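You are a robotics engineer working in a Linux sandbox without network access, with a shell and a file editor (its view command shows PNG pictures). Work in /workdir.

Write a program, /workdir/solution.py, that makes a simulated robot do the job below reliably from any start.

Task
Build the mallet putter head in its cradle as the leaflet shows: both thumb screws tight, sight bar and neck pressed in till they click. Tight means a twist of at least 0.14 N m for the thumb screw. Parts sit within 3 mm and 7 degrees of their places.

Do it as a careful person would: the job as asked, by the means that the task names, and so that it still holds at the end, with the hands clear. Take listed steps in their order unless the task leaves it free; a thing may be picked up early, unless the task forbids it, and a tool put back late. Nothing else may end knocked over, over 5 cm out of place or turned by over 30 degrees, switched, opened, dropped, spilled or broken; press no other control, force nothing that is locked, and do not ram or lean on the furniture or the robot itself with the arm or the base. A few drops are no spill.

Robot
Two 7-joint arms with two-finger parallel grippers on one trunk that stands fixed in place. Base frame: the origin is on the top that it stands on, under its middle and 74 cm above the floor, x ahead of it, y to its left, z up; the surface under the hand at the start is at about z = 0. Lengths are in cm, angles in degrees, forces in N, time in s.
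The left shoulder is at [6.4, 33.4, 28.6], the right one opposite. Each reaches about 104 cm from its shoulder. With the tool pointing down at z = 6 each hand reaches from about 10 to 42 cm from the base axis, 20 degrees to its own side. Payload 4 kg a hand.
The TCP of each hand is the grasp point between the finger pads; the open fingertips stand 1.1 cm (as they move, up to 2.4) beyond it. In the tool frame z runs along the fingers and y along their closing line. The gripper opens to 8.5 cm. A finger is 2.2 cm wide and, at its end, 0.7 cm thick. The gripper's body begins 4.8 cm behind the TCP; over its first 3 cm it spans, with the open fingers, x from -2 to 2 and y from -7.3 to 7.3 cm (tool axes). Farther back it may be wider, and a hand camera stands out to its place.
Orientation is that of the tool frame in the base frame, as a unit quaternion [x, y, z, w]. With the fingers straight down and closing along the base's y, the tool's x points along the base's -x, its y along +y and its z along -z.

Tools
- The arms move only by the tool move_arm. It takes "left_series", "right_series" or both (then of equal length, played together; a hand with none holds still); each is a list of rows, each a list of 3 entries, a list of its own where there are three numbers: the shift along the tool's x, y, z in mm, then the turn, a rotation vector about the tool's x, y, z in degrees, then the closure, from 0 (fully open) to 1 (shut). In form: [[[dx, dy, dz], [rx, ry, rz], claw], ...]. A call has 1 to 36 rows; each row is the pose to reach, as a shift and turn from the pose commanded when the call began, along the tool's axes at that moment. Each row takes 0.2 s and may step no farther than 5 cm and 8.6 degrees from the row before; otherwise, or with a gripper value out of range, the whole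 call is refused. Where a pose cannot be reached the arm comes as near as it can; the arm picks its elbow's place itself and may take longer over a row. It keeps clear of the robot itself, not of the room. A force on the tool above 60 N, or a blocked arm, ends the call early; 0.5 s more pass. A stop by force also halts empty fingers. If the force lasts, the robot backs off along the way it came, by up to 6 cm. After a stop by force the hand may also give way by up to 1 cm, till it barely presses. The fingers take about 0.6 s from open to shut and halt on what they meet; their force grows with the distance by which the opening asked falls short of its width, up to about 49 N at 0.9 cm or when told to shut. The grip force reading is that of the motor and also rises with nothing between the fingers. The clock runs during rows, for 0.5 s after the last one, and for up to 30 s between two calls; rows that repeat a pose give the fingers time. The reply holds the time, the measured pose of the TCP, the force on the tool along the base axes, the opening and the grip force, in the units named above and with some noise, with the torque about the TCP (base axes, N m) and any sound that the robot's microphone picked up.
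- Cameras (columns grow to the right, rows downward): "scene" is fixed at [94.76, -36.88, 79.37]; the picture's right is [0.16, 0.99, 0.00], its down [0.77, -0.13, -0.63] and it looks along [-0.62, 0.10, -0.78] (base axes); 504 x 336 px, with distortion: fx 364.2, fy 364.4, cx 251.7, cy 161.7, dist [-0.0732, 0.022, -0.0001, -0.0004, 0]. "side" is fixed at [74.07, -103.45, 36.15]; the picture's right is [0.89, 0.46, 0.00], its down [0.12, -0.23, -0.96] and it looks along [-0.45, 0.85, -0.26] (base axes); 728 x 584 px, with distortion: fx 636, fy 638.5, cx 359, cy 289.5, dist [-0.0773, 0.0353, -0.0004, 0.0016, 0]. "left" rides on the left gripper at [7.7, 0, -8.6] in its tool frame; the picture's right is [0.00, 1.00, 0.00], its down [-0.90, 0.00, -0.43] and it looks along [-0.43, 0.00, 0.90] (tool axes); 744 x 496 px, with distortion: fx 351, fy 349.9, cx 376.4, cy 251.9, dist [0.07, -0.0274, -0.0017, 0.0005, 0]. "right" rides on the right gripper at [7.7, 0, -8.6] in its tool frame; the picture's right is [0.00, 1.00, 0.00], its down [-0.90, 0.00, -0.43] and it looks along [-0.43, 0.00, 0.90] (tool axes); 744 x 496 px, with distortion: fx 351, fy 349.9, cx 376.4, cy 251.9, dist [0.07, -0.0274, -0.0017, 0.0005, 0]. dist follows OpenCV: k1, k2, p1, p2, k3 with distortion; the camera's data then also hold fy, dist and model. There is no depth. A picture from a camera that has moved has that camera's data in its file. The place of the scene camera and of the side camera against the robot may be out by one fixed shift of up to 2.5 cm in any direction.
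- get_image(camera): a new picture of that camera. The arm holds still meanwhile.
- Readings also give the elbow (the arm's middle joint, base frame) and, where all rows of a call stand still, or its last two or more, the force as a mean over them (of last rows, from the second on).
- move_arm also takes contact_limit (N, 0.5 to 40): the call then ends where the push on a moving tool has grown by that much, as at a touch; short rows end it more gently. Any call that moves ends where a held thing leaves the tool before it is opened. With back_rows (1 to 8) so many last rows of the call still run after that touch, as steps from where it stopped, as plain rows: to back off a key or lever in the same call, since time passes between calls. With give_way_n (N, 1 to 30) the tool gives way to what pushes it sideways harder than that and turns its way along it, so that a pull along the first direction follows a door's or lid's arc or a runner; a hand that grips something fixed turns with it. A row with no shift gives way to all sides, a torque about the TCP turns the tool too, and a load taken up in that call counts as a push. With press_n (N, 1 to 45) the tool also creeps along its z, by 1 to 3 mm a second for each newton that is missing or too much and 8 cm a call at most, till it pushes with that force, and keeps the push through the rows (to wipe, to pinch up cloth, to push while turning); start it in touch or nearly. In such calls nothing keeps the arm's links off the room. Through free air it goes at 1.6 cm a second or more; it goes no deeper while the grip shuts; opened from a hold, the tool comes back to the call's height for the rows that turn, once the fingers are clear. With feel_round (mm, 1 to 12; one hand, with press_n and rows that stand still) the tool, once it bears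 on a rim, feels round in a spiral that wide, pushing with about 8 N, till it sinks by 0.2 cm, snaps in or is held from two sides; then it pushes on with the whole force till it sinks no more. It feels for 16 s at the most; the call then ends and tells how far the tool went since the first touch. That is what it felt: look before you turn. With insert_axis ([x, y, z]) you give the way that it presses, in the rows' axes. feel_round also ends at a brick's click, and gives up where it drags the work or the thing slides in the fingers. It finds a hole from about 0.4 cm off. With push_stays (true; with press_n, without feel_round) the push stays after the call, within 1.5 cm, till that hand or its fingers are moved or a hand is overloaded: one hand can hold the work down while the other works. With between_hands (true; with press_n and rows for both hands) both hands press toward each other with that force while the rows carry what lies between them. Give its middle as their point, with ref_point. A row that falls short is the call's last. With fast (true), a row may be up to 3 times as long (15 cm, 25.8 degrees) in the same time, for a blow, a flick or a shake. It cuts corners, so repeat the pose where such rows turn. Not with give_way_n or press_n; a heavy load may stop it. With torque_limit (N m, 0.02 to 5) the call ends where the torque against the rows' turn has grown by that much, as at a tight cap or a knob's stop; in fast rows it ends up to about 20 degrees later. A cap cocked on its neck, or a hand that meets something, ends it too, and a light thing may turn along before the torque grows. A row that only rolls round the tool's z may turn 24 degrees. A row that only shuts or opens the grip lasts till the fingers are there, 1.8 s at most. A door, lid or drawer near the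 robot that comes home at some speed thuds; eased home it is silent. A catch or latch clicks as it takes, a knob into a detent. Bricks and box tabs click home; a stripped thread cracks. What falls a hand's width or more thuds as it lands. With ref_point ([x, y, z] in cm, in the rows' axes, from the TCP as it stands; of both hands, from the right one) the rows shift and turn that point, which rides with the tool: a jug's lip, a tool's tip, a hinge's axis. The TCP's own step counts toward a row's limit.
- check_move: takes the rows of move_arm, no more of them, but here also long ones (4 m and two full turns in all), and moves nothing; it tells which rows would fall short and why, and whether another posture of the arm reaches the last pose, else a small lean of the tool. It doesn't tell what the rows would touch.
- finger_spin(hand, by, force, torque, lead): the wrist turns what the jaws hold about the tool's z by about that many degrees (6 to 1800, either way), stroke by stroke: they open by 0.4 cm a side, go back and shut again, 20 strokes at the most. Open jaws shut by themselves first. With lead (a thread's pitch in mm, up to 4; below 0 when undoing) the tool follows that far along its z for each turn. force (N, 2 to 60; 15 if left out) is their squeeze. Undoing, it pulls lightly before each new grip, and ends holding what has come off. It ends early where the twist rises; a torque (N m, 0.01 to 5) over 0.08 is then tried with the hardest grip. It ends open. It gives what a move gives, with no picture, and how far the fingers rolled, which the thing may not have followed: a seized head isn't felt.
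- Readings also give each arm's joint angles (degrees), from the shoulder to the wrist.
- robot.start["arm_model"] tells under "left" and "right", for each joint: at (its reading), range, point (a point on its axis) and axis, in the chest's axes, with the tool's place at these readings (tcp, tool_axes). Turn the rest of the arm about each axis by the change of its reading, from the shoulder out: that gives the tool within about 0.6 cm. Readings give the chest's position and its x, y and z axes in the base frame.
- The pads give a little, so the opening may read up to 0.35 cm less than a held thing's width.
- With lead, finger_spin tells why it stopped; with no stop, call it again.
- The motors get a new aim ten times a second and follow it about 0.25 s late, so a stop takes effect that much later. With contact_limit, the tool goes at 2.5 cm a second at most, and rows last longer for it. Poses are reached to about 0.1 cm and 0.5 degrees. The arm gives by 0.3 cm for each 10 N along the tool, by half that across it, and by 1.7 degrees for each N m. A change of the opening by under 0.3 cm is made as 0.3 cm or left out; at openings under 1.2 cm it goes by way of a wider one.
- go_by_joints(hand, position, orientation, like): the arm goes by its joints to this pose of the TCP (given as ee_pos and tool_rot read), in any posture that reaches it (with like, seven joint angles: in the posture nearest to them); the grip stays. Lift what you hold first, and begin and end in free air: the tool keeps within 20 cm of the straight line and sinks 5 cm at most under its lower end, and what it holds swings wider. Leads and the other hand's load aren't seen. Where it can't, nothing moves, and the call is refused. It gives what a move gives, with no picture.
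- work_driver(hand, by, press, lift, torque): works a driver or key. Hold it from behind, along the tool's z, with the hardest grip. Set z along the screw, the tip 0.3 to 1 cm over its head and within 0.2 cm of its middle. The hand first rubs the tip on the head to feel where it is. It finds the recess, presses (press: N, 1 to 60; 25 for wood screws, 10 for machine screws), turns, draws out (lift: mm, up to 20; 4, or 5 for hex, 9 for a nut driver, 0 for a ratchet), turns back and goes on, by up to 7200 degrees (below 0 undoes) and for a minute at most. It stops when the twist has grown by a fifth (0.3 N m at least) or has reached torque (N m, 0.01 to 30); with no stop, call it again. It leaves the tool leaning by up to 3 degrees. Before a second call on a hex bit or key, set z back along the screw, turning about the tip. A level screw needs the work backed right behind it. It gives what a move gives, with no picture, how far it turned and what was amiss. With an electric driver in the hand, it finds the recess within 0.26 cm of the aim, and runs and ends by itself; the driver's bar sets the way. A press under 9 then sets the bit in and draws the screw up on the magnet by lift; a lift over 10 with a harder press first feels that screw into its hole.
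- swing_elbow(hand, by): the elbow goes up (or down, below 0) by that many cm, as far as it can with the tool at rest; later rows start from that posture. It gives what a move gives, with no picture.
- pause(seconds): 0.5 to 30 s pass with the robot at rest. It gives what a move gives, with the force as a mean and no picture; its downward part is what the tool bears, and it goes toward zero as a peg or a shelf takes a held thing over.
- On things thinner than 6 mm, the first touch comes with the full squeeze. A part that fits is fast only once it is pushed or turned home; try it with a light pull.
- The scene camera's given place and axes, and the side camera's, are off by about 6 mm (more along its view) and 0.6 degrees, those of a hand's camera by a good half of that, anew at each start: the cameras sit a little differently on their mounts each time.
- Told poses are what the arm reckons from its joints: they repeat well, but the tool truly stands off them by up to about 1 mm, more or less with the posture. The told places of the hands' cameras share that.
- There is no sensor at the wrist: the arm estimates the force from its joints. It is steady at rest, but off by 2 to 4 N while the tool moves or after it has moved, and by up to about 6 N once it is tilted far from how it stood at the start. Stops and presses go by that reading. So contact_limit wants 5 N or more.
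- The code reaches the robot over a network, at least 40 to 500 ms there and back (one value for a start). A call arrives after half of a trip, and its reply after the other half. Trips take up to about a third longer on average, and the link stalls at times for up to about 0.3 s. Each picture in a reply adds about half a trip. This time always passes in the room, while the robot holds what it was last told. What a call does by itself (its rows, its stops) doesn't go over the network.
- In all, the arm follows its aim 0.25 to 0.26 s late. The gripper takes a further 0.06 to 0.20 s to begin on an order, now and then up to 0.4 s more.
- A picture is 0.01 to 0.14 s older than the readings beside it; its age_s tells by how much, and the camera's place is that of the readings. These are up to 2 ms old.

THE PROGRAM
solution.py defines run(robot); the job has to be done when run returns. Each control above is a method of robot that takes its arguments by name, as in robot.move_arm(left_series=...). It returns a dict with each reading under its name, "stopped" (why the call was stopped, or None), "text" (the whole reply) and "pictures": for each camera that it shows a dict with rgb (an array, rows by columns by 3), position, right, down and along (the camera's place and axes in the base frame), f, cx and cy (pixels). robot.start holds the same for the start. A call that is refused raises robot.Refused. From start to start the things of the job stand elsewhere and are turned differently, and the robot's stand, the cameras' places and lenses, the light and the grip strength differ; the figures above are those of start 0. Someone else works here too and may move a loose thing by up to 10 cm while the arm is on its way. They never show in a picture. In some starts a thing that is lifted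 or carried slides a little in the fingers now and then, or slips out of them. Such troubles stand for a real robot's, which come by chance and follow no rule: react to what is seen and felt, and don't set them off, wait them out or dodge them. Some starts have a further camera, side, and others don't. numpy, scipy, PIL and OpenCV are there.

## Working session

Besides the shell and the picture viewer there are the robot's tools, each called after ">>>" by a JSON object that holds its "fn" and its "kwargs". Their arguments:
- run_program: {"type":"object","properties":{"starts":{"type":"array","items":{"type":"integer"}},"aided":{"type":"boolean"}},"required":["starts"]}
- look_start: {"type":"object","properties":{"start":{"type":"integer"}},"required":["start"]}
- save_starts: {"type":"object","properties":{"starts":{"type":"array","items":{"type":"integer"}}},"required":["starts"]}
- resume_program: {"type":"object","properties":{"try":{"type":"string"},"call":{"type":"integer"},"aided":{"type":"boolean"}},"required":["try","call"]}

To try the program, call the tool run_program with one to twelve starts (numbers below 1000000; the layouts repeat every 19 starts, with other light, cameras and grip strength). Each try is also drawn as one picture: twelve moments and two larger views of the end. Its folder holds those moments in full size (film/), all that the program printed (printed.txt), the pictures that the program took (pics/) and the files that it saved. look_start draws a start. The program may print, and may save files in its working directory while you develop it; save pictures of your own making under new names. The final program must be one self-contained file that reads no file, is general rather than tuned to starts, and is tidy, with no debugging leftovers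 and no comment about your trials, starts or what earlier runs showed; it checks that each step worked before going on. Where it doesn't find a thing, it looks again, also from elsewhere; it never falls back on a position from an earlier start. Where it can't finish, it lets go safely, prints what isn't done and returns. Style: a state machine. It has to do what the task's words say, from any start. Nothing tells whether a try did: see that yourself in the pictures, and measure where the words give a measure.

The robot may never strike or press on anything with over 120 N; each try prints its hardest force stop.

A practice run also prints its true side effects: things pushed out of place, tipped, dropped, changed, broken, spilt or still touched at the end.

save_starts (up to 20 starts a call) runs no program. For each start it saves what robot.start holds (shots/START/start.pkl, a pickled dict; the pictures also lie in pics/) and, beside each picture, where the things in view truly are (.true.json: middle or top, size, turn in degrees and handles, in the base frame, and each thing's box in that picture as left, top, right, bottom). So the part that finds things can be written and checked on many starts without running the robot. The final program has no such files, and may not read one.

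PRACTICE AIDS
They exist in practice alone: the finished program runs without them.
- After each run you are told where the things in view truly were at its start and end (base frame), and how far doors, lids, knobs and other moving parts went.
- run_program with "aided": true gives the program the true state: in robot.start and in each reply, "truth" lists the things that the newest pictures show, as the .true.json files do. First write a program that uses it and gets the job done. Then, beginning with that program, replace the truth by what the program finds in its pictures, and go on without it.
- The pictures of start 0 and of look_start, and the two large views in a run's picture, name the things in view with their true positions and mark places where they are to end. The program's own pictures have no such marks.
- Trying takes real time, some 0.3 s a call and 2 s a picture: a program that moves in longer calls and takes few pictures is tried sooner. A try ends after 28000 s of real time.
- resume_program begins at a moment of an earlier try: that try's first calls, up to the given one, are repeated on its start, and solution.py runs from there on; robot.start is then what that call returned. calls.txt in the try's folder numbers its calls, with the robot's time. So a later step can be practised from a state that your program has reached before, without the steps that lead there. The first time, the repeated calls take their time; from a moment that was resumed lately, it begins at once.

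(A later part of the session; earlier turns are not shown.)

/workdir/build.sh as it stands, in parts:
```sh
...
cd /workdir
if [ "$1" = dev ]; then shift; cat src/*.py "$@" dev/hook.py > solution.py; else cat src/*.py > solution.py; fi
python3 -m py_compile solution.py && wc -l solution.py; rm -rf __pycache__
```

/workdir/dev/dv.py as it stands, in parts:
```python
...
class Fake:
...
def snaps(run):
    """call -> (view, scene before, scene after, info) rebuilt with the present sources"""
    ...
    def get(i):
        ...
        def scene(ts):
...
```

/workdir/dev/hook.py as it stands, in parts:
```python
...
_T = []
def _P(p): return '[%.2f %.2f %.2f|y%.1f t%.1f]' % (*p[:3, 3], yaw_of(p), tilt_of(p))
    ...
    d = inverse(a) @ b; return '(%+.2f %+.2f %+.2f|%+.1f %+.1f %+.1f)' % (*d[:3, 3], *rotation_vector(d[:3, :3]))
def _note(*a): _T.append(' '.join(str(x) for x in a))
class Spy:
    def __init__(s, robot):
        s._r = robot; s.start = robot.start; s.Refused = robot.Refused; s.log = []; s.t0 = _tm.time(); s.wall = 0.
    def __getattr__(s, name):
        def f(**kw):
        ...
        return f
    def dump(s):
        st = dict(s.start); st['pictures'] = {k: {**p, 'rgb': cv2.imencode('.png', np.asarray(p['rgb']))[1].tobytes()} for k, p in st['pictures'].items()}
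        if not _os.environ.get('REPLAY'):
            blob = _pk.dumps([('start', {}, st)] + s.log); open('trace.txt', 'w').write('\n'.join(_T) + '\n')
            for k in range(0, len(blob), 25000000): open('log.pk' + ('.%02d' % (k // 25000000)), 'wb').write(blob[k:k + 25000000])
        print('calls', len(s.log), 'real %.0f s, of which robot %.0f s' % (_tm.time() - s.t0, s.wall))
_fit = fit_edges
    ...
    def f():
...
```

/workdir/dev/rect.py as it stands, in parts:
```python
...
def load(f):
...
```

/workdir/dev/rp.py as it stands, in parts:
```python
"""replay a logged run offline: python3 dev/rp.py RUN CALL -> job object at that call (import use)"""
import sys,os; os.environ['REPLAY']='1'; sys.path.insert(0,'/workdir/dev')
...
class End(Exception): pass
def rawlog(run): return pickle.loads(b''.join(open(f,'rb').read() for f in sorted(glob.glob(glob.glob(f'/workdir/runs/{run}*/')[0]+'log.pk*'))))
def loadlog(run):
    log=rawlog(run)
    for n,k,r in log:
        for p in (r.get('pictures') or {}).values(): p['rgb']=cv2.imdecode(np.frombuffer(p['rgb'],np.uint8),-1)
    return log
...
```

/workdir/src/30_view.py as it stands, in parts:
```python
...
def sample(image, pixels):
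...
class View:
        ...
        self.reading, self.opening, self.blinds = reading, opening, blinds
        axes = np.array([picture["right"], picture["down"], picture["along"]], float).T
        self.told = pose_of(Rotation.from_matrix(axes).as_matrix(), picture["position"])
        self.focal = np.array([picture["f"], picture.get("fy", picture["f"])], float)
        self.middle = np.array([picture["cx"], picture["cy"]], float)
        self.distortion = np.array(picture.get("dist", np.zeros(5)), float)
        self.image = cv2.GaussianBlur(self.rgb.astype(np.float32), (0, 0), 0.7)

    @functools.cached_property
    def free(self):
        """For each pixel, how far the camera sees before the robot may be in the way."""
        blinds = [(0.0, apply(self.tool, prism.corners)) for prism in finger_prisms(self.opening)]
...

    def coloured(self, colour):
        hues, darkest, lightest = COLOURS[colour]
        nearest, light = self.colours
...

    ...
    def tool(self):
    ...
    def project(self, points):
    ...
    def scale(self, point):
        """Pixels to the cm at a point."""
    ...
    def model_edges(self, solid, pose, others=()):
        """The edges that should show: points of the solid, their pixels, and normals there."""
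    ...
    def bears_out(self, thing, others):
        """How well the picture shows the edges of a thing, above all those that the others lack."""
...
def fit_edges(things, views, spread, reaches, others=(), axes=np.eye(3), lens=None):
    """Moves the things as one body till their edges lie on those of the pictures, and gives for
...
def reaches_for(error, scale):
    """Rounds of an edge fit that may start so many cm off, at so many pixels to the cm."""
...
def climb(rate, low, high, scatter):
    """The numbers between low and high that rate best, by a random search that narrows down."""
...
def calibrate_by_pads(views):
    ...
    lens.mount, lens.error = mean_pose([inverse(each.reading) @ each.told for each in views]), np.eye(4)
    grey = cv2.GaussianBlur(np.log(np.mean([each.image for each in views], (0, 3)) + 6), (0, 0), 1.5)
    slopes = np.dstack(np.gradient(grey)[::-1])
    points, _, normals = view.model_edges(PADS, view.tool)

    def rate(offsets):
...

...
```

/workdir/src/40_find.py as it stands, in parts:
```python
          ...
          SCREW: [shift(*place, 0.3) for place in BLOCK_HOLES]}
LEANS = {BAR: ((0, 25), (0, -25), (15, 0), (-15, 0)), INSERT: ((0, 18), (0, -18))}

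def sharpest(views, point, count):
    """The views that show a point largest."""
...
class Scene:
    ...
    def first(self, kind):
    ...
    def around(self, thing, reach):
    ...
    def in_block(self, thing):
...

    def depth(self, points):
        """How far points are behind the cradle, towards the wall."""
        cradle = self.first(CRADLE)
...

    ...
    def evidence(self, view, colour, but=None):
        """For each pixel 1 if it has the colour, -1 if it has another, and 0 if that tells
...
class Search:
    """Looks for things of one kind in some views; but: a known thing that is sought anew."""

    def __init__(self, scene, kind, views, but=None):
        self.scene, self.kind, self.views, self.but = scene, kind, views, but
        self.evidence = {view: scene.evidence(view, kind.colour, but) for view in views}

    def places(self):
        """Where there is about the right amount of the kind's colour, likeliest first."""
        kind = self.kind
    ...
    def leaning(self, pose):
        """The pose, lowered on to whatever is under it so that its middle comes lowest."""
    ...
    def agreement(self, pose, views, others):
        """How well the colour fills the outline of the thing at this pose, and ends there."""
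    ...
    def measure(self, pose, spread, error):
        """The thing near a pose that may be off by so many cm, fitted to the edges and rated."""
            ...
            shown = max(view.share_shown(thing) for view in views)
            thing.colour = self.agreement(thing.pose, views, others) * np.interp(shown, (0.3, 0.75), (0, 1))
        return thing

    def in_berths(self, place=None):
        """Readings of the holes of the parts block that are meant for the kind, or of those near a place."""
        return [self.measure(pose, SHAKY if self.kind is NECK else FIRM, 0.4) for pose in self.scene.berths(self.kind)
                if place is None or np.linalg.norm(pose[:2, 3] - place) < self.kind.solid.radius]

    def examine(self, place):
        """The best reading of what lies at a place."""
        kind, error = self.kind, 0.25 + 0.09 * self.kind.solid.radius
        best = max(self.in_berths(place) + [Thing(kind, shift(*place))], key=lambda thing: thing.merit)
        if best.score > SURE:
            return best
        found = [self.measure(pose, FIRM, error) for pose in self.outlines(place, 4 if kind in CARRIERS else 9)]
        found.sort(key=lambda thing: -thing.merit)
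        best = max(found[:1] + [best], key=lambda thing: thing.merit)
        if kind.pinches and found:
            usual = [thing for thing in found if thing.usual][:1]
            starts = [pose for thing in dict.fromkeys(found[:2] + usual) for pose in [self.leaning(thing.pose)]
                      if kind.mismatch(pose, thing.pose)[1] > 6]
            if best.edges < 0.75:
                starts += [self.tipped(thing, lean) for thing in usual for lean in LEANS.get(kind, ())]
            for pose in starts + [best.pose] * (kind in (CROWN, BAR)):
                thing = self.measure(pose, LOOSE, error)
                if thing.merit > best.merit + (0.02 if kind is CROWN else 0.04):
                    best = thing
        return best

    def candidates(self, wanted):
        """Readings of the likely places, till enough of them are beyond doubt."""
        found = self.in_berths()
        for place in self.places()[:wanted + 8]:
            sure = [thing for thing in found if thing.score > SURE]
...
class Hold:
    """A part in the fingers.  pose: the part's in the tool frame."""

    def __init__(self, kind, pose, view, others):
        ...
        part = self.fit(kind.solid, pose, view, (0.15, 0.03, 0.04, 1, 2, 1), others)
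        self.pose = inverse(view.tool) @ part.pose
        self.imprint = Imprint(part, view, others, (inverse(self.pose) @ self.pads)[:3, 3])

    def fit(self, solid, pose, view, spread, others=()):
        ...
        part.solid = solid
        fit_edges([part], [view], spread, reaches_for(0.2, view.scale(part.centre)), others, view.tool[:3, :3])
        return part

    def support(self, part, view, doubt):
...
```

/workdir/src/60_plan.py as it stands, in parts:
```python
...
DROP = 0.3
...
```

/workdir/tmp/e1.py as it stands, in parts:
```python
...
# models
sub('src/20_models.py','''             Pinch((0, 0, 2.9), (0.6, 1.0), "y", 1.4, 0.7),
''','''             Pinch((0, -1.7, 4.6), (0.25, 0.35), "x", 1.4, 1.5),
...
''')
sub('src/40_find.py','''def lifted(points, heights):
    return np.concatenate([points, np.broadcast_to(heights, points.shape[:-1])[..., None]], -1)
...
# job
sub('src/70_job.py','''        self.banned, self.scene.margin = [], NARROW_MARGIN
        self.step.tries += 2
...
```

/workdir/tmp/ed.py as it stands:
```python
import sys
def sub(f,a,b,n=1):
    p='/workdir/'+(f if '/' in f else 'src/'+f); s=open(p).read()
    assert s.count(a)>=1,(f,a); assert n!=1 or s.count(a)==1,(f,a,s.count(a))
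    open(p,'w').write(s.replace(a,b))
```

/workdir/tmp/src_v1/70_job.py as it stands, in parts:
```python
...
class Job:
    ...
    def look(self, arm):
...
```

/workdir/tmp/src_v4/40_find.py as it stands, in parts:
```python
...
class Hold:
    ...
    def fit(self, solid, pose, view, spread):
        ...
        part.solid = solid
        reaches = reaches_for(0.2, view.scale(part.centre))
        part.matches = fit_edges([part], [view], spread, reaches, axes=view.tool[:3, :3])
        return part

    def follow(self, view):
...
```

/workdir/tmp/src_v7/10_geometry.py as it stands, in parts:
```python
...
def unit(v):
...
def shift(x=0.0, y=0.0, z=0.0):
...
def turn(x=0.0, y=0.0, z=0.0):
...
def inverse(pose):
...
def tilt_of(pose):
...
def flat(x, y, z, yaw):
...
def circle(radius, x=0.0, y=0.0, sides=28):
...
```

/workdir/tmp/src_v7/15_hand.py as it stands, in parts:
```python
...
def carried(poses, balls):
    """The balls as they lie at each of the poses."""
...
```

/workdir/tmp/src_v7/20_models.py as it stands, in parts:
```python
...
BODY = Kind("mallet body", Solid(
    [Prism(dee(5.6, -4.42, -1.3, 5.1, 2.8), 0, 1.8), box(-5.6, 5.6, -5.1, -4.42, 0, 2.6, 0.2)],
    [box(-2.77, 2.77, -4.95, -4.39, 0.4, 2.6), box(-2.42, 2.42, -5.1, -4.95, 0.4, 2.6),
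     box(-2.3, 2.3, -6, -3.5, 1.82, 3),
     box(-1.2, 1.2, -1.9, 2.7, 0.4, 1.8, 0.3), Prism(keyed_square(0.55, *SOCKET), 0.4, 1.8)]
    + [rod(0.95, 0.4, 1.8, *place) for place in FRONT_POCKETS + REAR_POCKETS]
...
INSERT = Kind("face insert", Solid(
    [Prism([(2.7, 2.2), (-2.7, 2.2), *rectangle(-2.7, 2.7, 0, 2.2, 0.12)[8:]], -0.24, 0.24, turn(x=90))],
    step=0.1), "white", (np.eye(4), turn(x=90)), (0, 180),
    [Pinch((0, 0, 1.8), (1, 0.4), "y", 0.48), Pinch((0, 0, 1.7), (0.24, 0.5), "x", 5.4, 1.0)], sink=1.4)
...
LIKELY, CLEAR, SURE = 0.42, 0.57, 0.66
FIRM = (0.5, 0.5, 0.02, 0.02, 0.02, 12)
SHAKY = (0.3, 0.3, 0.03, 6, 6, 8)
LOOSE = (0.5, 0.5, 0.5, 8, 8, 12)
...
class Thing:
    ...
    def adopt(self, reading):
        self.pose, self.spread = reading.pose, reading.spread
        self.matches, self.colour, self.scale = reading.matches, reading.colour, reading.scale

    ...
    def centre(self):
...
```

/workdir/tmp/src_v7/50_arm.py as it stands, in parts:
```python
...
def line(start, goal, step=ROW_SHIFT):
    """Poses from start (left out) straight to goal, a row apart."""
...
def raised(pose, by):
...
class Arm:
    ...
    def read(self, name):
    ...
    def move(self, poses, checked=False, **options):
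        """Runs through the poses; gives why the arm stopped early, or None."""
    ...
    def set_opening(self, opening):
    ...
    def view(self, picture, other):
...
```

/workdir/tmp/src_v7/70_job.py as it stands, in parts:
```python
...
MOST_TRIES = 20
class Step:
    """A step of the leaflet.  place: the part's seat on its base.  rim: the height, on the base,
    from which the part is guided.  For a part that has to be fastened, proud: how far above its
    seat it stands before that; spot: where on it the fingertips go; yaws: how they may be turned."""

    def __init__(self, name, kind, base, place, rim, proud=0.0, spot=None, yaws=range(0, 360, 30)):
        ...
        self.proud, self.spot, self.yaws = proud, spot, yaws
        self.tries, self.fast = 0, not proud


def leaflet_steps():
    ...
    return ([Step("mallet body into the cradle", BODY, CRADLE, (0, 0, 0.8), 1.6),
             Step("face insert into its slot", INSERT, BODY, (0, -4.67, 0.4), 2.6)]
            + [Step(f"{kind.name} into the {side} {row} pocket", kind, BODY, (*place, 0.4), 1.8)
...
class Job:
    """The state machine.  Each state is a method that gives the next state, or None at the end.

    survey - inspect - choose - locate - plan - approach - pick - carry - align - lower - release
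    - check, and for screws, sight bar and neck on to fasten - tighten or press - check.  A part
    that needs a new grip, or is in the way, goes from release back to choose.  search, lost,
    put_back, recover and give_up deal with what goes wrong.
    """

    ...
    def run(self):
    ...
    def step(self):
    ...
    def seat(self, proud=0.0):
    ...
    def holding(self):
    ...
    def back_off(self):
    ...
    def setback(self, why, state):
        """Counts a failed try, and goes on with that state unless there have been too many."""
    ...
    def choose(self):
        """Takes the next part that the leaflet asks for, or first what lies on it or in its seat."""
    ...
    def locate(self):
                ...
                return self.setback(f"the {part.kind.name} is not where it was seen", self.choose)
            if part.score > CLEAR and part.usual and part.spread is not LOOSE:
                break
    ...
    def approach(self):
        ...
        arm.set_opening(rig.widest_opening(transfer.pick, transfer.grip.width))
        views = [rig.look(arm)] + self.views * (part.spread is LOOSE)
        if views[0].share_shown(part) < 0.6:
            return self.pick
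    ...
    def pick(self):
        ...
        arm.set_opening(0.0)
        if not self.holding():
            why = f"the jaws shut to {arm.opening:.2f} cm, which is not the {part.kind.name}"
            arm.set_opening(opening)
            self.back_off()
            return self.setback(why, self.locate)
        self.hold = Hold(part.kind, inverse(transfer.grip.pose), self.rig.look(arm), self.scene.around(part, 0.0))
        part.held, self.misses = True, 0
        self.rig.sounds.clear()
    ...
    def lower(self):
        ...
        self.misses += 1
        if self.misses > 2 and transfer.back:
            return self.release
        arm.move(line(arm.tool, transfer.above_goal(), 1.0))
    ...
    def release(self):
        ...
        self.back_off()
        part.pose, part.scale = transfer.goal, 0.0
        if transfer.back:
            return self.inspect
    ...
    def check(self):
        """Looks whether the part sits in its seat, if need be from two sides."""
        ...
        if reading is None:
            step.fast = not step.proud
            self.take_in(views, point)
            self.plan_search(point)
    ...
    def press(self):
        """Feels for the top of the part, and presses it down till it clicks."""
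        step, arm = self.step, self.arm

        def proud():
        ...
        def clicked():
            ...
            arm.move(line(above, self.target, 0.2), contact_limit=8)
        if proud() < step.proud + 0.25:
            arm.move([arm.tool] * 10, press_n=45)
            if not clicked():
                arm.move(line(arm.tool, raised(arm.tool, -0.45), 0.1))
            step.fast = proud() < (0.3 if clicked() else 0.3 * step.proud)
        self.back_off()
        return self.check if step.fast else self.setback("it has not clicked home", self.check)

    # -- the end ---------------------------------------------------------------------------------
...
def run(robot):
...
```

```bash
cd /workdir; export OMP_NUM_THREADS=1 OPENBLAS_NUM_THREADS=1; python3 - <<'E'
import sys; sys.path.insert(0,'tmp')
from ed import sub
sub('src/20_models.py','''        self.pose, self.spread = reading.pose, reading.spread
''','''        self.pose, self.spread, self.footing = reading.pose, reading.spread, reading.footing
''')
sub('src/40_find.py','''    """A part in the fingers.  pose: the part's in the tool frame."""
''','''    """A part in the fingers.  pose: the part's in the tool frame.  amiss: whether the picture shows
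    that it is not where the grip should have it."""
''')
sub('src/40_find.py','''        self.pose = inverse(view.tool) @ part.pose
        self.imprint =''','''        self.pose, self.amiss = inverse(view.tool) @ part.pose, len(part.matches) > 10 and part.edges < 0.18
        self.imprint =''')
sub('src/40_find.py','''        fit_edges([part], [view], spread, reaches_for(0.2, view.scale(part.centre)), others, view.tool[:3, :3])
        return part
''','''        reaches = reaches_for(0.2, view.scale(part.centre))
        part.matches = fit_edges([part], [view], spread, reaches, others, view.tool[:3, :3])
        return part
''')
J='src/70_job.py'
sub(J,'''    from which the part is guided.  For a part that has to be fastened, proud: how far above its
    seat it stands before that; spot: where on it the fingertips go; yaws: how they may be turned."""
''','''    from which the part is guided.  For a part that has to be fastened or felt, proud: how far above
    its seat it stands before that; spot: where on it the fingertips go; yaws: how they may be turned."""
''')
sub(J,'''        self.tries, self.fast = 0, not proud
''','''        self.tries, self.fast = 0, spot is None
''')
sub(J,'''INSERT, BODY, (0, -4.67, 0.4), 2.6)]''','''INSERT, BODY, (0, -4.67, 0.4), 2.6, 0.0, (0, 0, 2.2), (0, 180))]''')
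sub(J,'''    survey - inspect - choose - locate - plan - approach - pick - carry - align - lower - release
    - check, and for screws, sight bar and neck on to fasten - tighten or press - check.  A part
    that needs a new grip, or is in the way, goes from release back to choose.  search, lost,
    put_back, recover and give_up deal with what goes wrong.
''','''    survey - inspect - choose - locate - plan - approach - pick (- draw_out) - carry - align - lower
    - release - check, and for insert, screws, sight bar and neck on to fasten - tighten or press
    - check.  A part that needs a new grip, or is in the way, goes from release back to choose.
    search, drag, lost, put_back, take_out, recover and give_up deal with what goes wrong.
''')
sub(J,'''part.score > CLEAR and part.usual and part.spread is not LOOSE:''','''part.score > CLEAR and part.usual and part.spread is not LOOSE and part.footing < 0.25:''')
sub(J,'''        if not self.holding():
            why = f"the jaws shut to {arm.opening:.2f} cm, which is not the {part.kind.name}"
            arm.set_opening(opening)
            self.back_off()
            return self.setback(why, self.locate)
        self.hold = Hold(part.kind, inverse(transfer.grip.pose), self.rig.look(arm), self.scene.around(part, 0.0))
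''','''        self.hold = self.holding() and Hold(part.kind, inverse(transfer.grip.pose), self.rig.look(arm),
                                            self.scene.around(part, 0.0))
        if not self.hold or self.hold.amiss and self.step.tries < MOST_TRIES // 2:
            why = f"the jaws have shut to {arm.opening:.2f} cm, but not on the {part.kind.name} as meant"
            arm.set_opening(opening)
            self.back_off()
            return self.setback(why, self.locate)
''')
sub(J,'''        if self.misses > 2 and transfer.back:
''','''        if self.misses > 2 and (transfer.back or depth < 0.3):
''')
sub(J,'''        part.pose, part.scale = transfer.goal, 0.0
''','''        part.pose, part.scale, self.misses = transfer.goal, 0.0, 0
''')
sub(J,'''            step.fast = not step.proud
''','''            step.fast = step.spot is None
''')
sub(J,'''        """Feels for the top of the part, and presses it down till it clicks."""
''','''        """Feels for the top of the part, and presses it down till it clicks if it has to."""
''')
sub(J,'''        if proud() < step.proud + 0.25:
            arm.move([arm.tool] * 10, press_n=45)
            if not clicked():
                arm.move(line(arm.tool, raised(arm.tool, -0.45), 0.1))
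            step.fast = proud() < (0.3 if clicked() else 0.3 * step.proud)
        self.back_off()
        return self.check if step.fast else self.setback("it has not clicked home", self.check)
''','''        excess = proud() - step.proud
        if excess > 0.25:
            self.back_off()
            self.misses += 1
            self.part.pose = self.seat(step.proud + excess)
            return self.setback(f"it stands {excess:.1f} cm too high", self.take_out if self.misses > 1 else self.check)
        if step.proud:
            arm.move([arm.tool] * 10, press_n=45)
            if not clicked():
                arm.move(line(arm.tool, raised(arm.tool, -0.45), 0.1))
        step.fast = not step.proud or proud() < (0.3 if clicked() else 0.3 * step.proud)
        self.back_off()
        return self.check if step.fast else self.setback("it has not clicked home", self.check)

    def take_out(self):
        """Sets aside a part that sits askew in its seat, so that it can be taken afresh."""
        self.part.seated, self.part.spread, self.aside, self.views = False, LOOSE, True, []
        return self.plan
''')
E
cat dev/mkresume.py
```

```text
"""python3 dev/mkresume.py RUN CALL -> tmp/resume.py (extra file for build.sh dev): restores the job's state at that call"""
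import sys,zlib,base64; sys.path.insert(0,'/workdir/dev')
from rp import *
G,job=replay(sys.argv[1],int(sys.argv[2])); sc=job.scene
st=dict(things=[(t.kind.name,t.pose,t.seated,[n for n in('FIRM','SHAKY','LOOSE') if G[n] is t.spread],float(t.edges),float(t.colour),float(t.scale)) for t in sc.things],
 arms=[(a.lens.mount,a.lens.error,a.parking,a.parked_balls,a.parked,a.asked) for a in job.rig.arms],table=sc.table,mat=np.sign(sc.mat).astype(np.int8),left=len(job.steps))
def plain(x):
    if isinstance(x,np.ndarray): return ('nd',x.dtype.str,x.shape,x.tobytes())
    if isinstance(x,(list,tuple)): return [plain(y) for y in x]
    if isinstance(x,dict): return {k:plain(v) for k,v in x.items()}
    return x.item() if isinstance(x,np.generic) else x
blob=base64.b64encode(zlib.compress(pickle.dumps(plain(st),2))).decode()
open('/workdir/tmp/resume.py','w').write('''
import pickle, zlib, base64
def _un(x):
    if isinstance(x,tuple): return np.frombuffer(x[3],x[1]).reshape(x[2]).copy()
    if isinstance(x,list): return [_un(y) for y in x]
    if isinstance(x,dict): return {k:_un(v) for k,v in x.items()}
    return x
def survey(self):
    st=_un(pickle.loads(zlib.decompress(base64.b64decode("%s"))))
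    for name,pose,seated,sp,e,c,s in st['things']:
        t=Thing(next(k for k in [*STOCK,LEAFLET] if k.name==name),pose,globals()[sp[0]] if sp else FIRM); t.seated=seated; t.matches=np.full(50,e); t.colour=c; t.scale=s; self.scene.things.append(t)
    for a,v in zip(self.rig.arms,st['arms']):
        a.lens.mount,a.lens.error,a.parking,a.parked_balls,a.parked,a.asked=v; a.open_views=[None]*6
    self.scene.table,self.scene.mat=st['table'],st['mat'].astype(np.float32); self.steps=self.steps[-st['left']:]
    return self.choose
Job.survey=survey
'''%blob)
```

```bash
cd /workdir; export OMP_NUM_THREADS=1 OPENBLAS_NUM_THREADS=1; python3 - <<'E'
import sys; sys.path.insert(0,'tmp')
from ed import sub
J='src/70_job.py'
sub(J,'''            self.misses += 1
            self.part.pose = self.seat(step.proud + excess)
            return self.setback(f"it stands {excess:.1f} cm too high", self.take_out if self.misses > 1 else self.check)
''','''            self.misses += 1
            if self.misses < 2:
                return self.setback(f"it stands {excess:.1f} cm too high", self.check)
            self.part.pose = raised(self.part.pose, excess)
            return self.setback("it sits askew", self.take_out)
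''')
H='dev/hook.py'
sub(H,"def _note(*a): _T.append(' '.join(str(x) for x in a))","""_LIVE = not _os.environ.get('REPLAY')
def _note(*a):
    _T.append(' '.join(str(x) for x in a))
    if _LIVE: open('trace.txt', 'a').write(_T[-1] + '\\n')
class _Log:
    def __init__(s): s.n = 0; s.size = 0
    def __len__(s): return s.n - 1
    def append(s, e):
        s.n += 1
        if _LIVE: b = _pk.dumps(e); open('log.pk.%02d' % (s.size // 22000000), 'ab').write(b); s.size += len(b)""")
sub(H,"s.log = []; s.t0 = _tm.time(); s.wall = 0.","""s.log = _Log(); s.t0 = _tm.time(); s.wall = 0.
        st = dict(s.start); st['pictures'] = {k: {**p, 'rgb': cv2.imencode('.png', np.asarray(p['rgb']))[1].tobytes()} for k, p in st['pictures'].items()}
        s.log.append(('start', {}, st))""")
t=open(H).read(); a=t.index("        st = dict(s.start); st['pictures']",t.index('def dump')); b=t.index("        print('calls'")
t=t[:a]+t[b:]
t=t.replace("print('calls', len(s.log), 'real %.0f s, of which robot %.0f s' % (_tm.time() - s.t0, s.wall))","print('calls', len(s.log), 'peak MB', __import__('resource').getrusage(0).ru_maxrss // 1024)")
open(H,'w').write(t)
sub('dev/rp.py',"def rawlog(run): return pickle.loads(b''.join(open(f,'rb').read() for f in sorted(glob.glob(glob.glob(f'/workdir/runs/{run}*/')[0]+'log.pk*'))))","""def rawlog(run):
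    import io
    b=b''.join(open(f,'rb').read() for f in sorted(glob.glob(glob.glob(f'/workdir/runs/{run}*/')[0]+'log.pk*'))); f=io.BytesIO(b); out=[]
    while f.tell()<len(b): out.append(pickle.load(f))
    return out[0] if isinstance(out[0],list) else out""")
E
grep -n "log.pk" dev/*.py | grep -v -E "hook|rp.py" | cut -c1-160; sed -n 344,349p runs/020_start89/calls.txt; grep -E "^34[4-9] " runs/020_start89/calls.txt; python3 dev/mkresume.py 020_start89 346 | tail -1 | cut -c1-100
sed -i 's/^    return self.choose$/    self.part=self.scene.first(INSERT); self.arm=self.rig.arms[0]; self.steps=self.steps[:1]; return self.check/' tmp/resume.py; ./build.sh dev tmp/resume.py
```

```text
dev/dv.py:71:def rawlog(run): return pickle.loads(b''.join(open(f,'rb').read() for f in sorted(glob.glob(glob.glob(f'/workdir/runs/{run}*/')[0]+'log.pk*'))))
dev/slide.py:5:    log=pickle.loads(b''.join(open(f,'rb').read() for f in sorted(glob.glob(glob.glob(f'/workdir/runs/{run}*/')[0]+'log.pk*')))); cur={}; st=dict
dev/x2.py:19:        pickle.dump(LOG,open('log.pk','wb'))
344 557.0 s move_arm
345 558.4 s move_arm
346 560.0 s move_arm
347 560.2 s check_move
348 562.0 s move_arm
349 562.3 s get_image
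344 557.0 s move_arm
345 558.4 s move_arm
346 560.0 s move_arm
347 560.2 s check_move
348 562.0 s move_arm
349 562.3 s get_image
 face insert into its slot: the face insert does not lie as it did
2653 solution.py
```

```bash
cd /workdir; python3 - <<'E'
import sys; sys.path.insert(0,'tmp')
from ed import sub
sub('dev/dv.py',"def rawlog(run): return pickle.loads(b''.join(open(f,'rb').read() for f in sorted(glob.glob(glob.glob(f'/workdir/runs/{run}*/')[0]+'log.pk*'))))","from rp import rawlog")
E
echo ok
```

```text
ok
```

>>> {"fn": "resume_program", "kwargs": {"try": "020_start89", "call": 346, "aided": true}}

```text
start 89: the program ran to its end; ended at 1031 s after 259 calls; force stops 0; side effects: none; picture: runs/021_start89/film.png
truly, at the start (base frame, cm): mallet body middle [14.8, 1.7, 1.3], turned -159.0 degrees; face insert middle [35.0, -29.5, 1.3], turned -94.0 degrees; brass weight middle [43.4, -7.4, 1.1], turned 122.0 degrees; brass weight middle [35.6, -14.7, 2.7], turned -177.0 degrees; red weight middle [26.6, -9.3, 1.9], turned -109.0 degrees; red weight middle [27.8, -13.9, 1.9], turned -158.0 degrees; crown plate middle [25.6, 33.5, 0.9], turned 33.0 degrees; thumb screw middle [21.0, -9.4, 1.0], turned -73.0 degrees; thumb screw middle [40.9, -30.6, 1.0], turned 150.0 degrees; sight bar middle [8.3, -22.5, 0.5], turned -148.0 degrees; putter neck middle [40.1, -9.0, 1.1], turned 140.0 degrees; leaflet middle [57.7, -13.0, 13.3], turned -86.0 degrees; parts block middle [30.7, -34.2, 0.7], turned -94.0 degrees; crown rest middle [33.0, 24.4, 0.5], turned -90.0 degrees; masking tape middle [70.0, -53.0, 1.3], turned -90.0 degrees
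truly, at the end (base frame, cm): mallet body middle [30.6, -9.9, 2.1], turned -91.0 degrees; face insert middle [25.9, -8.7, 3.6], turned -92.0 degrees; brass weight middle [43.4, -7.4, 1.1], turned 122.0 degrees; brass weight middle [42.2, -20.9, 1.1], turned -177.0 degrees; red weight middle [34.7, 4.7, 1.1], turned -103.0 degrees; red weight middle [26.2, 5.5, 0.9], turned -90.0 degrees; crown plate middle [25.6, 33.5, 0.9], turned 33.0 degrees; thumb screw middle [16.7, -5.5, 1.0], turned -70.0 degrees; thumb screw middle [40.9, -30.6, 1.0], turned 150.0 degrees; sight bar middle [8.3, -22.5, 0.5], turned -148.0 degrees; putter neck middle [40.1, -9.0, 1.1], turned 140.0 degrees; parts block middle [30.7, -34.2, 0.7], turned -94.0 degrees; crown rest middle [33.0, 24.4, 0.5], turned -90.0 degrees
19 setbacks: it stands 1.4 cm too high | the face insert is not in its seat | the face insert is not where it was seen | the face insert is not where it was seen | the face insert is not where it was seen | the face insert is not where it was seen 
 Not done: face insert into its slot.
calls 259 peak MB 240
```

```bash
cd /workdir; export OMP_NUM_THREADS=1 OPENBLAS_NUM_THREADS=1; head -42 runs/021_start89/trace.txt | cut -c1-150; python3 dev/v1.py $(grep -o "#[0-9]* pic" runs/021_start89/trace.txt | head -8 | tr -d '#' | awk '{print "021_start89:"$1":25.9,-9.5,3:80"}')
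```

```text
SURVEY t=560
CHECK t=560
   #3 pic
   fit anchor cradle 0.73 (-0.05 -0.01 +0.02|-0.0 +0.0 +0.0)
   fit anchor mallet body 0.84 (+0.00 +0.00 +0.00|+0.0 +0.0 -0.0)
   seat face insert 0.75/0.35 (+0.00 -0.06 +0.00|-0.1 +0.0 +1.7)
   bears 0.70
FASTEN t=562
   #6 pic
   fit anchor cradle 0.72 (+0.04 +0.01 +0.02|-0.0 +0.0 +0.2)
   fit anchor mallet body 0.85 (+0.00 +0.01 +0.00|-0.0 -0.0 -0.1)
    target z 5.73
PRESS t=565
   #7 move_arm {'contact_limit': 10} z7.17 F [0.6, -1.6, 1.2] o 0.0 STOP stopped in row 4 (left hand): the force on the tool changed by as much as was
>> face insert into its slot: it stands 1.4 cm too high
CHECK t=569
   #13 pic
   fit anchor cradle 0.68 (-0.01 -0.09 +0.08|-0.0 +0.0 -0.1)
   fit anchor mallet body 0.73 (+0.00 +0.00 -0.00|+0.0 -0.0 -0.1)
   seat face insert 0.39/-0.11 (+0.02 -0.01 +0.00|+0.0 -0.1 +0.0)
   bears 0.29
   #18 swing_elbow {'hand': 'left', 'by': 30} z13.56 F [0.0, 0.5, -0.6] o 8.52  
   #19 pic
   fit anchor cradle 0.72 (-0.02 +0.04 -0.06|-0.0 +0.0 +0.0)
   fit anchor mallet body 0.71 (+0.02 +0.01 -0.00|+0.0 +0.0 -0.0)
   seat face insert 0.26/0.08 (+0.00 -0.02 -0.00|+0.0 +0.0 -0.1)
   bears 0.23
>> face insert into its slot: the face insert is not in its seat
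CHOOSE t=588
SEARCH t=588
   #26 pic
CHOOSE t=600
LOCATE t=600
   #29 pic
>> face insert into its slot: the face insert is not where it was seen
    face insert [-6.30 26.02 0.26|y101.7 t9.2] 0.59/0.36 s17 LOOSE
    missing ['face insert']
CHOOSE t=609
SEARCH t=609
   #32 swing_elbow {'hand': 'right', 'by': 30} z18.79 F [0.2, -0.7, -0.2] o 8.52  
   #33 pic
    missing ['face insert']
```

View /workdir/tmp/x.png

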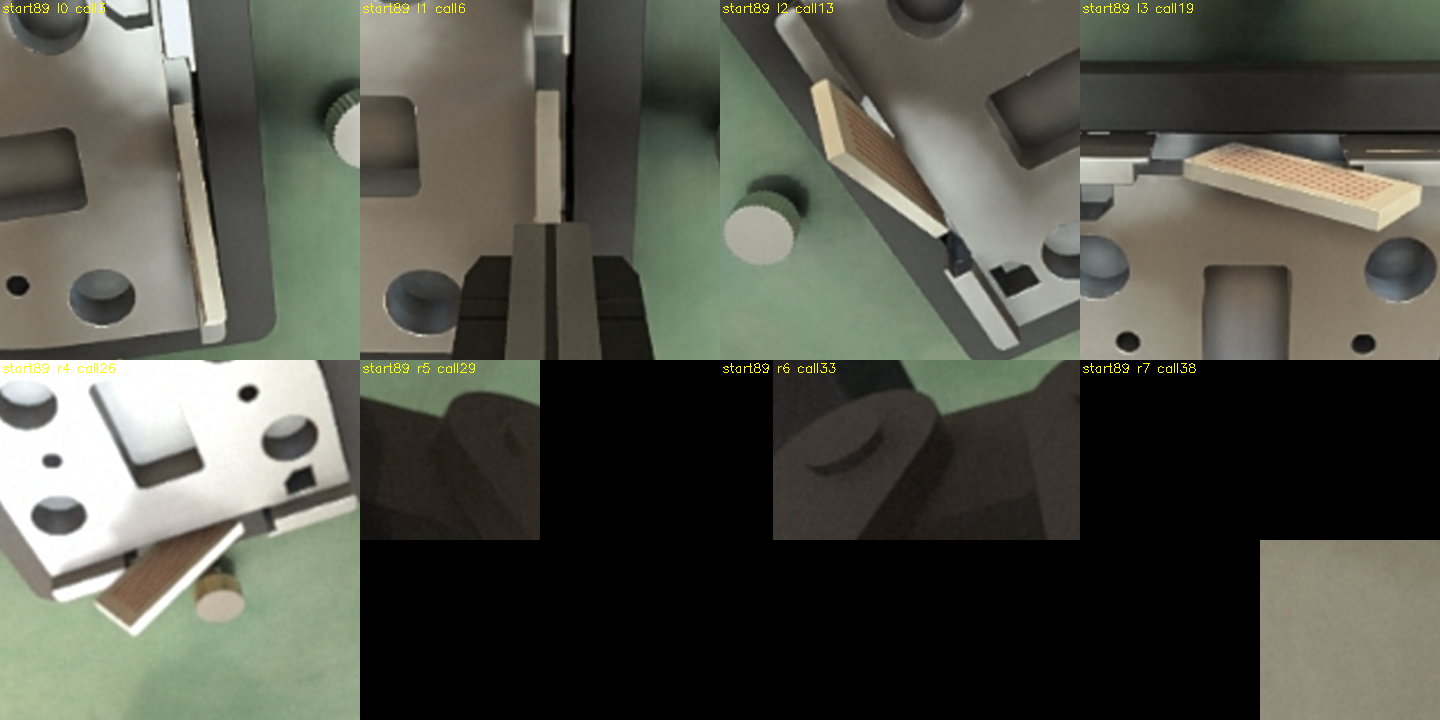

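```bash
cd /workdir; export OMP_NUM_THREADS=1 OPENBLAS_NUM_THREADS=1; python3 dev/snap.py 021_start89 2>&1 | tail -1; python3 - <<'E'
import sys; sys.path.insert(0,'tmp')
from ed import sub
F='src/40_find.py'
sub(F,'''LEANS = {''','''ASKEW = [shift(0, -4.67) @ turn(z=side) @ shift(2.77 - 2.2 / np.tan(np.radians(lean)), 0, 0.4)
         @ turn(y=-lean) @ shift(2.7) for side in (0, 180) for lean in (26, 29, 33, 38, 45, 54, 65, 78, 90)]
LEANS = {''')
sub(F,'''            thing.colour = self.agreement(thing.pose, views, others) * np.interp(shown, (0.3, 0.75), (0, 1))
        return thing
''','''            thing.colour = self.agreement(thing.pose, views, others) * np.interp(shown, (0.3, 0.75), (0, 1))
            if self.steel in others and shown > 0.75:
                proof = np.mean([view.bears_out(thing, others) for view in views])
                thing.colour = max(thing.colour, np.interp(proof, (0.55, 0.85), (0, 0.7)))
        return thing

    def on_steel(self):
        """Readings of the insert on the bare body, by edges alone: askew in its slot, or lying on top."""
        found = []
        for view in sharpest(self.views, self.steel.centre, 1):
            slopes = view.slopes(2.5)
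            for column, row in np.rint(view.model_edges(BODY.solid, self.steel.pose)[1]).astype(int):
                cv2.circle(slopes, (column, row), 4, (0, 0), -1)
            rim = np.array([(x, y, 0, 0) for x in np.linspace(-2.5, 2.5, 11) for y in (-1.1, 1.1)]
                           + [(x, y, 0, 0) for x in (-2.7, 2.7) for y in np.linspace(-0.9, 0.9, 5)])
            outside = rim * np.repeat([(1, 1.05, 0, 0), (1.02, 1, 0, 0)], (22, 10), axis=0)

            def rate(guesses):
                poses = [self.steel.pose @ flat(x, y, 2.28, yaw) for x, y, yaw in guesses]
                pixels, beyond = (view.project(carried(poses, points)[..., :3]) for points in (rim, outside))
                return (np.abs((sample(slopes, pixels) * unit(beyond - pixels)).sum(-1)) ** 0.3).sum(-1)

            x, y, yaw = climb(rate, (-5.5, -5, 0), (5.5, 5, 180), (0.3, 0.3, 6))
            lying = self.steel.pose @ flat(x, y, 1.8, yaw) @ INSERT.rests[1]
            found += [self.measure(pose, SHAKY, 0.4) for pose in (lying, self.leaning(lying))]
            found += [self.measure(self.steel.pose @ pose, SHAKY, 0.3) for pose in ASKEW]
        return found
''')
sub(F,'''    """Looks for things of one kind in some views; but: a known thing that is sought anew."""
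''','''    """Looks for things of one kind in some views.  but: a known thing that is sought anew.
    steel: the body, while it is bare and the insert is sought, whose colour does not stand out on it."""
''')
sub(F,'''        self.evidence = {view: scene.evidence(view, kind.colour, but) for view in views}
''','''        self.evidence = {view: scene.evidence(view, kind.colour, but) for view in views}
        seated = [thing for thing in scene.things if thing.seated]
        self.steel = seated[-1] if kind is INSERT and seated and seated[-1].kind is BODY else None
''')
sub(F,'''        found = self.in_berths()
        for place''','''        found = self.in_berths() + (self.on_steel() if self.steel else [])
        for place''')
V='src/30_view.py'
sub(V,'''    def coloured(self, colour):
''','''    def slopes(self, blur):
        """How the log of the brightness changes along the rows and the columns."""
        return np.dstack(np.gradient(cv2.GaussianBlur(np.log(self.image.mean(-1) + 6), (0, 0), blur))[::-1])

    def coloured(self, colour):
''')
sub(V,'''    grey = cv2.GaussianBlur(np.log(np.mean([each.image for each in views], (0, 3)) + 6), (0, 0), 1.5)
    slopes = np.dstack(np.gradient(grey)[::-1])
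''','''    slopes = np.mean([each.slopes(1.5) for each in views], axis=0)
''')
E
cat > tmp/t1.py <<'E'
import sys; sys.path.insert(0,'/workdir/dev')
from dv import *
for a in sys.argv[1:]:
  run,*calls=a.split(':'); S,get=snaps(run)
  for c in map(int,calls) if calls else S:
    v,sc,_=get(c); u=[u for u in v.truth or [] if u['name']=='face insert']
    sc.things=[t for t in sc.things if t.kind is not INSERT]; s=Search(sc,INSERT,[v])
    if not s.steel or S[c]['state'] not in('check','search','locate','inspect'): continue
    t0=time.time(); f=s.on_steel()
    if not f: continue
    t=max(f,key=lambda t:t.score)
    print(run[4:],c,f.index(t),t.centre.round(1),'t%.0f %.2f/%.2f b%.2f s%.0f'%(tilt_of(t.pose),t.edges,t.colour,v.bears_out(t,sc.around(t,.5)),t.scale),u and (u[0]['centre'],u[0]['tilt']),'%.1fs'%(time.time()-t0))
E
python3 tmp/t1.py 021_start89:3:13:19:26 012_start26 | head -40
```

```text
021_start89 54 views; replayed to 259 of 260
start89 3 14 [25.8 -8.5  3.6] t37 0.98/0.70 b0.97 s17 ([25.9, -8.6, 3.7], 38) 0.9s
start89 13 13 [25.9 -8.8  3.5] t36 0.95/0.70 b0.97 s17 ([25.9, -8.7, 3.6], 36) 1.0s
start89 19 13 [26.  -8.8  3.6] t36 0.90/0.70 b0.90 s18 ([25.9, -8.7, 3.6], 36) 1.0s
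start89 26 14 [25.8 -8.7  3.7] t38 0.90/0.70 b0.88 s13 ([25.9, -8.7, 3.6], 36) 1.0s
start26 183 2 [ 26.  -30.1   3.3] t26 0.91/0.70 b0.89 s16 ([25.9, -30.1, 3.4], 27) 1.0s
start26 186 2 [ 26.  -30.1   3.3] t27 0.91/0.70 b0.95 s17 ([25.9, -30.1, 3.4], 27) 1.0s
start26 189 2 [ 26.1 -30.1   3.3] t27 0.90/0.70 b0.96 s14 ([25.9, -30.1, 3.4], 27) 1.1s
start26 196 2 [ 26.  -30.1   3.3] t26 0.94/0.70 b0.93 s16 ([25.9, -30.1, 3.4], 27) 1.0s
start26 201 2 [ 26.1 -30.1   3.3] t28 0.92/0.70 b0.96 s9 ([25.9, -30.1, 3.4], 27) 1.0s
start26 207 2 [ 25.9 -30.1   3.3] t25 0.97/0.10 b0.99 s8 ([25.9, -30.1, 3.4], 27) 0.6s
start26 214 4 [ 26.1 -30.9   3.5] t34 0.90/0.70 b0.88 s8 ([25.9, -30.1, 3.4], 27) 0.9s
```

```bash
cd /workdir; export OMP_NUM_THREADS=1 OPENBLAS_NUM_THREADS=1; (python3 tmp/t1.py 009_start23 010_start30 011_start27 012_start22 012_start24 020_start89 > tmp/o1.txt & python3 tmp/t1.py 013_start38 013_start40 013_start45 013_start47 013_start49 013_start50 > tmp/o2.txt; wait); cat tmp/o1.txt tmp/o2.txt | wc -l; cat tmp/o1.txt tmp/o2.txt | awk '{for(i=1;i<=NF;i++) if($i ~ /^b[0-9]/) print substr($i,2), $0}' | sort -r | head -24 | cut -c6-130
```

```text
54
start89 349 14 [25.9 -8.5  3.6] t37 0.97/0.70 b0.97 s17 ([25.9, -8.6, 3.7], 38) 0.8s
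start38 108 2 [ 32.5 -24.3   3.3] t26 0.89/0.70 b0.96 s17 ([32.4, -24.2, 2.3], 0) 0.9s
start27 88 2 [ 25.8 -10.1   3.4] t28 0.95/0.70 b0.95 s17 ([25.8, -10.1, 2.3], 0) 0.9s
start24 96 11 [ 25.3 -17.1   3.3] t27 0.95/0.70 b0.95 s17 ([25.4, -17.0, 2.3], 0) 0.8s
start49 94 2 [ 32.5 -24.2   3.3] t24 0.90/0.70 b0.93 s16 ([32.4, -24.1, 2.3], 0) 0.8s
start89 381 13 [25.9 -8.6  3.5] t37 0.90/0.70 b0.91 s19 ([25.9, -8.6, 3.7], 38) 0.9s
start47 155 16 [25.6  1.9  4. ] t55 0.85/0.70 b0.88 s19 ([24.1, 1.2, 1.8], 90) 0.8s
start47 135 0 [25.6  1.5  2.8] t84 0.63/0.70 b0.86 s20 ([24.1, 1.2, 1.8], 90) 0.9s
start89 205 9 [ 25.6 -11.8   4. ] t79 0.89/0.17 b0.68 s26 ([32.2, -19.8, 1.9], 19) 0.4s
start22 114 3 [ 26.1 -10.8   3.4] t30 0.66/0.30 b0.60 s17 ([25.8, -10.0, 2.3], 0) 1.0s
start49 121 1 [ 29.9 -22.1   1.9] t61 0.51/0.12 b0.55 s15 ([32.4, -24.1, 2.3], 0) 0.9s
start89 286 1 [34.5 -3.9  1.7] t83 0.56/0.19 b0.50 s9 ([32.2, -19.9, 1.9], 18) 0.8s
start40 141 2 [ 26.1 -20.3   3.4] t26 0.70/0.31 b0.50 s17 ([25.8, -20.1, 2.3], 0) 1.0s
start47 249 5 [26.  -1.4  3.7] t38 0.77/0.33 b0.48 s16 ([25.8, 0.0, 2.3], 0) 0.8s
start47 108 10 [25.6 -1.5  3.8] t91 0.41/0.21 b0.41 s17 ([24.1, 1.2, 1.8], 90) 1.0s
start38 84 10 [ 33.6 -25.3   3.8] t92 0.45/0.24 b0.39 s15 ([48.1, -28.7, 1.3], 0) 0.8s
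start47 102 1 [27.1 -0.   2.3] t88 0.37/0.22 b0.36 s16 ([24.1, 1.2, 1.8], 90) 0.9s
start45 117 10 [ 25.9 -31.8   3.7] t90 0.45/0.16 b0.32 s19 ([35.1, -50.9, 1.3], 0) 1.1s
start47 278 3 [25.6 -0.7  3.4] t30 0.36/0.29 b0.31 s18 ([25.8, 0.1, 2.3], 0) 0.9s
start50 142 12 [ 25.9 -19.5   3.4] t27 0.34/0.18 b0.30 s17 ([25.9, -20.1, 2.3], 0) 0.9s
start47 125 9 [25.5 -1.8  4. ] t78 0.47/0.20 b0.30 s20 ([24.1, 1.2, 1.8], 90) 0.9s
start27 118 6 [ 25.8 -11.9   3.9] t46 0.29/0.21 b0.29 s17 ([25.7, -10.1, 2.3], 0) 1.0s
start50 249 2 [ 25.9 -20.1   3.2] t25 0.34/0.25 b0.28 s19 ([25.9, -20.1, 2.3], 0) 0.9s
start49 57 4 [ 33.2 -24.9   3.5] t36 0.61/0.03 b0.25 s13 ([51.2, -31.9, 1.3], 0) 0.4s
```

```bash
cd /workdir; export OMP_NUM_THREADS=1 OPENBLAS_NUM_THREADS=1; python3 - <<'E'
import sys; sys.path.insert(0,'tmp')
from ed import sub
F='src/40_find.py'
sub(F,'''    def on_steel(self):
''','''    @functools.cached_property
    def on_steel(self):
''')
sub(F,'''        found = self.in_berths() + (self.on_steel() if self.steel else [])
        for place in self.places()[:wanted + 8]:
''','''        found = self.in_berths()
        for place in [*self.places()[:wanted + 8], *([self.steel.centre[:2]] if self.steel else [])]:
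''')
sub(F,'''                    best = thing
        return best
''','''                    best = thing
        if self.steel and np.linalg.norm(self.steel.centre[:2] - place) < self.steel.solid.radius:
            best = max([best] + self.on_steel, key=lambda thing: thing.merit)
        return best
''')
sub(F,'''    def depth(self, points):
''','''    def lies_plainly(self, thing):
        """Whether one picture is enough to tell how it lies."""
        return thing.spread is FIRM and thing.footing < 0.25 or self.in_block(thing)

    def depth(self, points):
''')
J='src/70_job.py'
sub(J,'''part.score > CLEAR and part.usual and part.spread is not LOOSE and part.footing < 0.25:''','''part.score > CLEAR and part.usual and self.scene.lies_plainly(part):''')
sub(J,'''        views = [rig.look(arm)] + self.views * (part.spread is LOOSE)
''','''        views = [rig.look(arm)] + ([] if self.scene.lies_plainly(part) else self.views)
''')
sub(J,'''            self.misses += 1
            if self.misses < 2:
                return self.setback(f"it stands {excess:.1f} cm too high", self.check)
            self.part.pose = raised(self.part.pose, excess)
            return self.setback("it sits askew", self.take_out)
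''','''            self.misses += 1
            return self.setback(f"it stands {excess:.1f} cm too high", self.check if self.misses < 2 else self.take_out)
''')
sub(J,'''        """Sets aside a part that sits askew in its seat, so that it can be taken afresh."""
        self.part.seated, self.part.spread, self.aside, self.views = False, LOOSE, True, []
        return self.plan
''','''        """Counts a part that sits askew in its seat as loose again, to be set aside and taken afresh."""
        self.part.seated, self.part.spread, self.aside = False, SHAKY, True
        return self.locate
''')
E
cat > dev/stress2.py <<'E'

# ---- dev only: drops the insert on to the body, twice, and ends after the insert's step ----
_lower=Job.lower; _n=[0]; _rng=[]; _steps=leaflet_steps
def leaflet_steps(): return _steps()[:2]
def lower(self):
    arm,tr=self.arm,self.transfer
    if not _rng: _rng.append(np.random.default_rng(int(np.asarray(arm.robot.start['pictures']['left']['rgb']).sum())))
    if self.part.kind is INSERT and tr.to_seat and _n[0]<2:
        _n[0]+=1; r=_rng[0]; B=self.scene.first(BODY).pose
        d=B[:3,:3]@np.array([r.uniform(-2,2),r.uniform(0,6) if r.random()<.65 else r.uniform(-.3,.3),0])
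        arm.move(line(arm.tool,shift(*d)@arm.tool@turn(z=r.uniform(-40,40)*(np.abs(d@B[:3,1])>.4),x=r.uniform(-8,8))))
        _note('   STRESS DROP',_P(arm.tool)); arm.set_opening(tr.grip.width+1.5); arm.move([arm.tool]*3); arm.set_opening(0.0)
        return self.lost
    return _lower(self)
Job.lower=lower
E
./build.sh dev dev/stress2.py
```

```text
2689 solution.py
```

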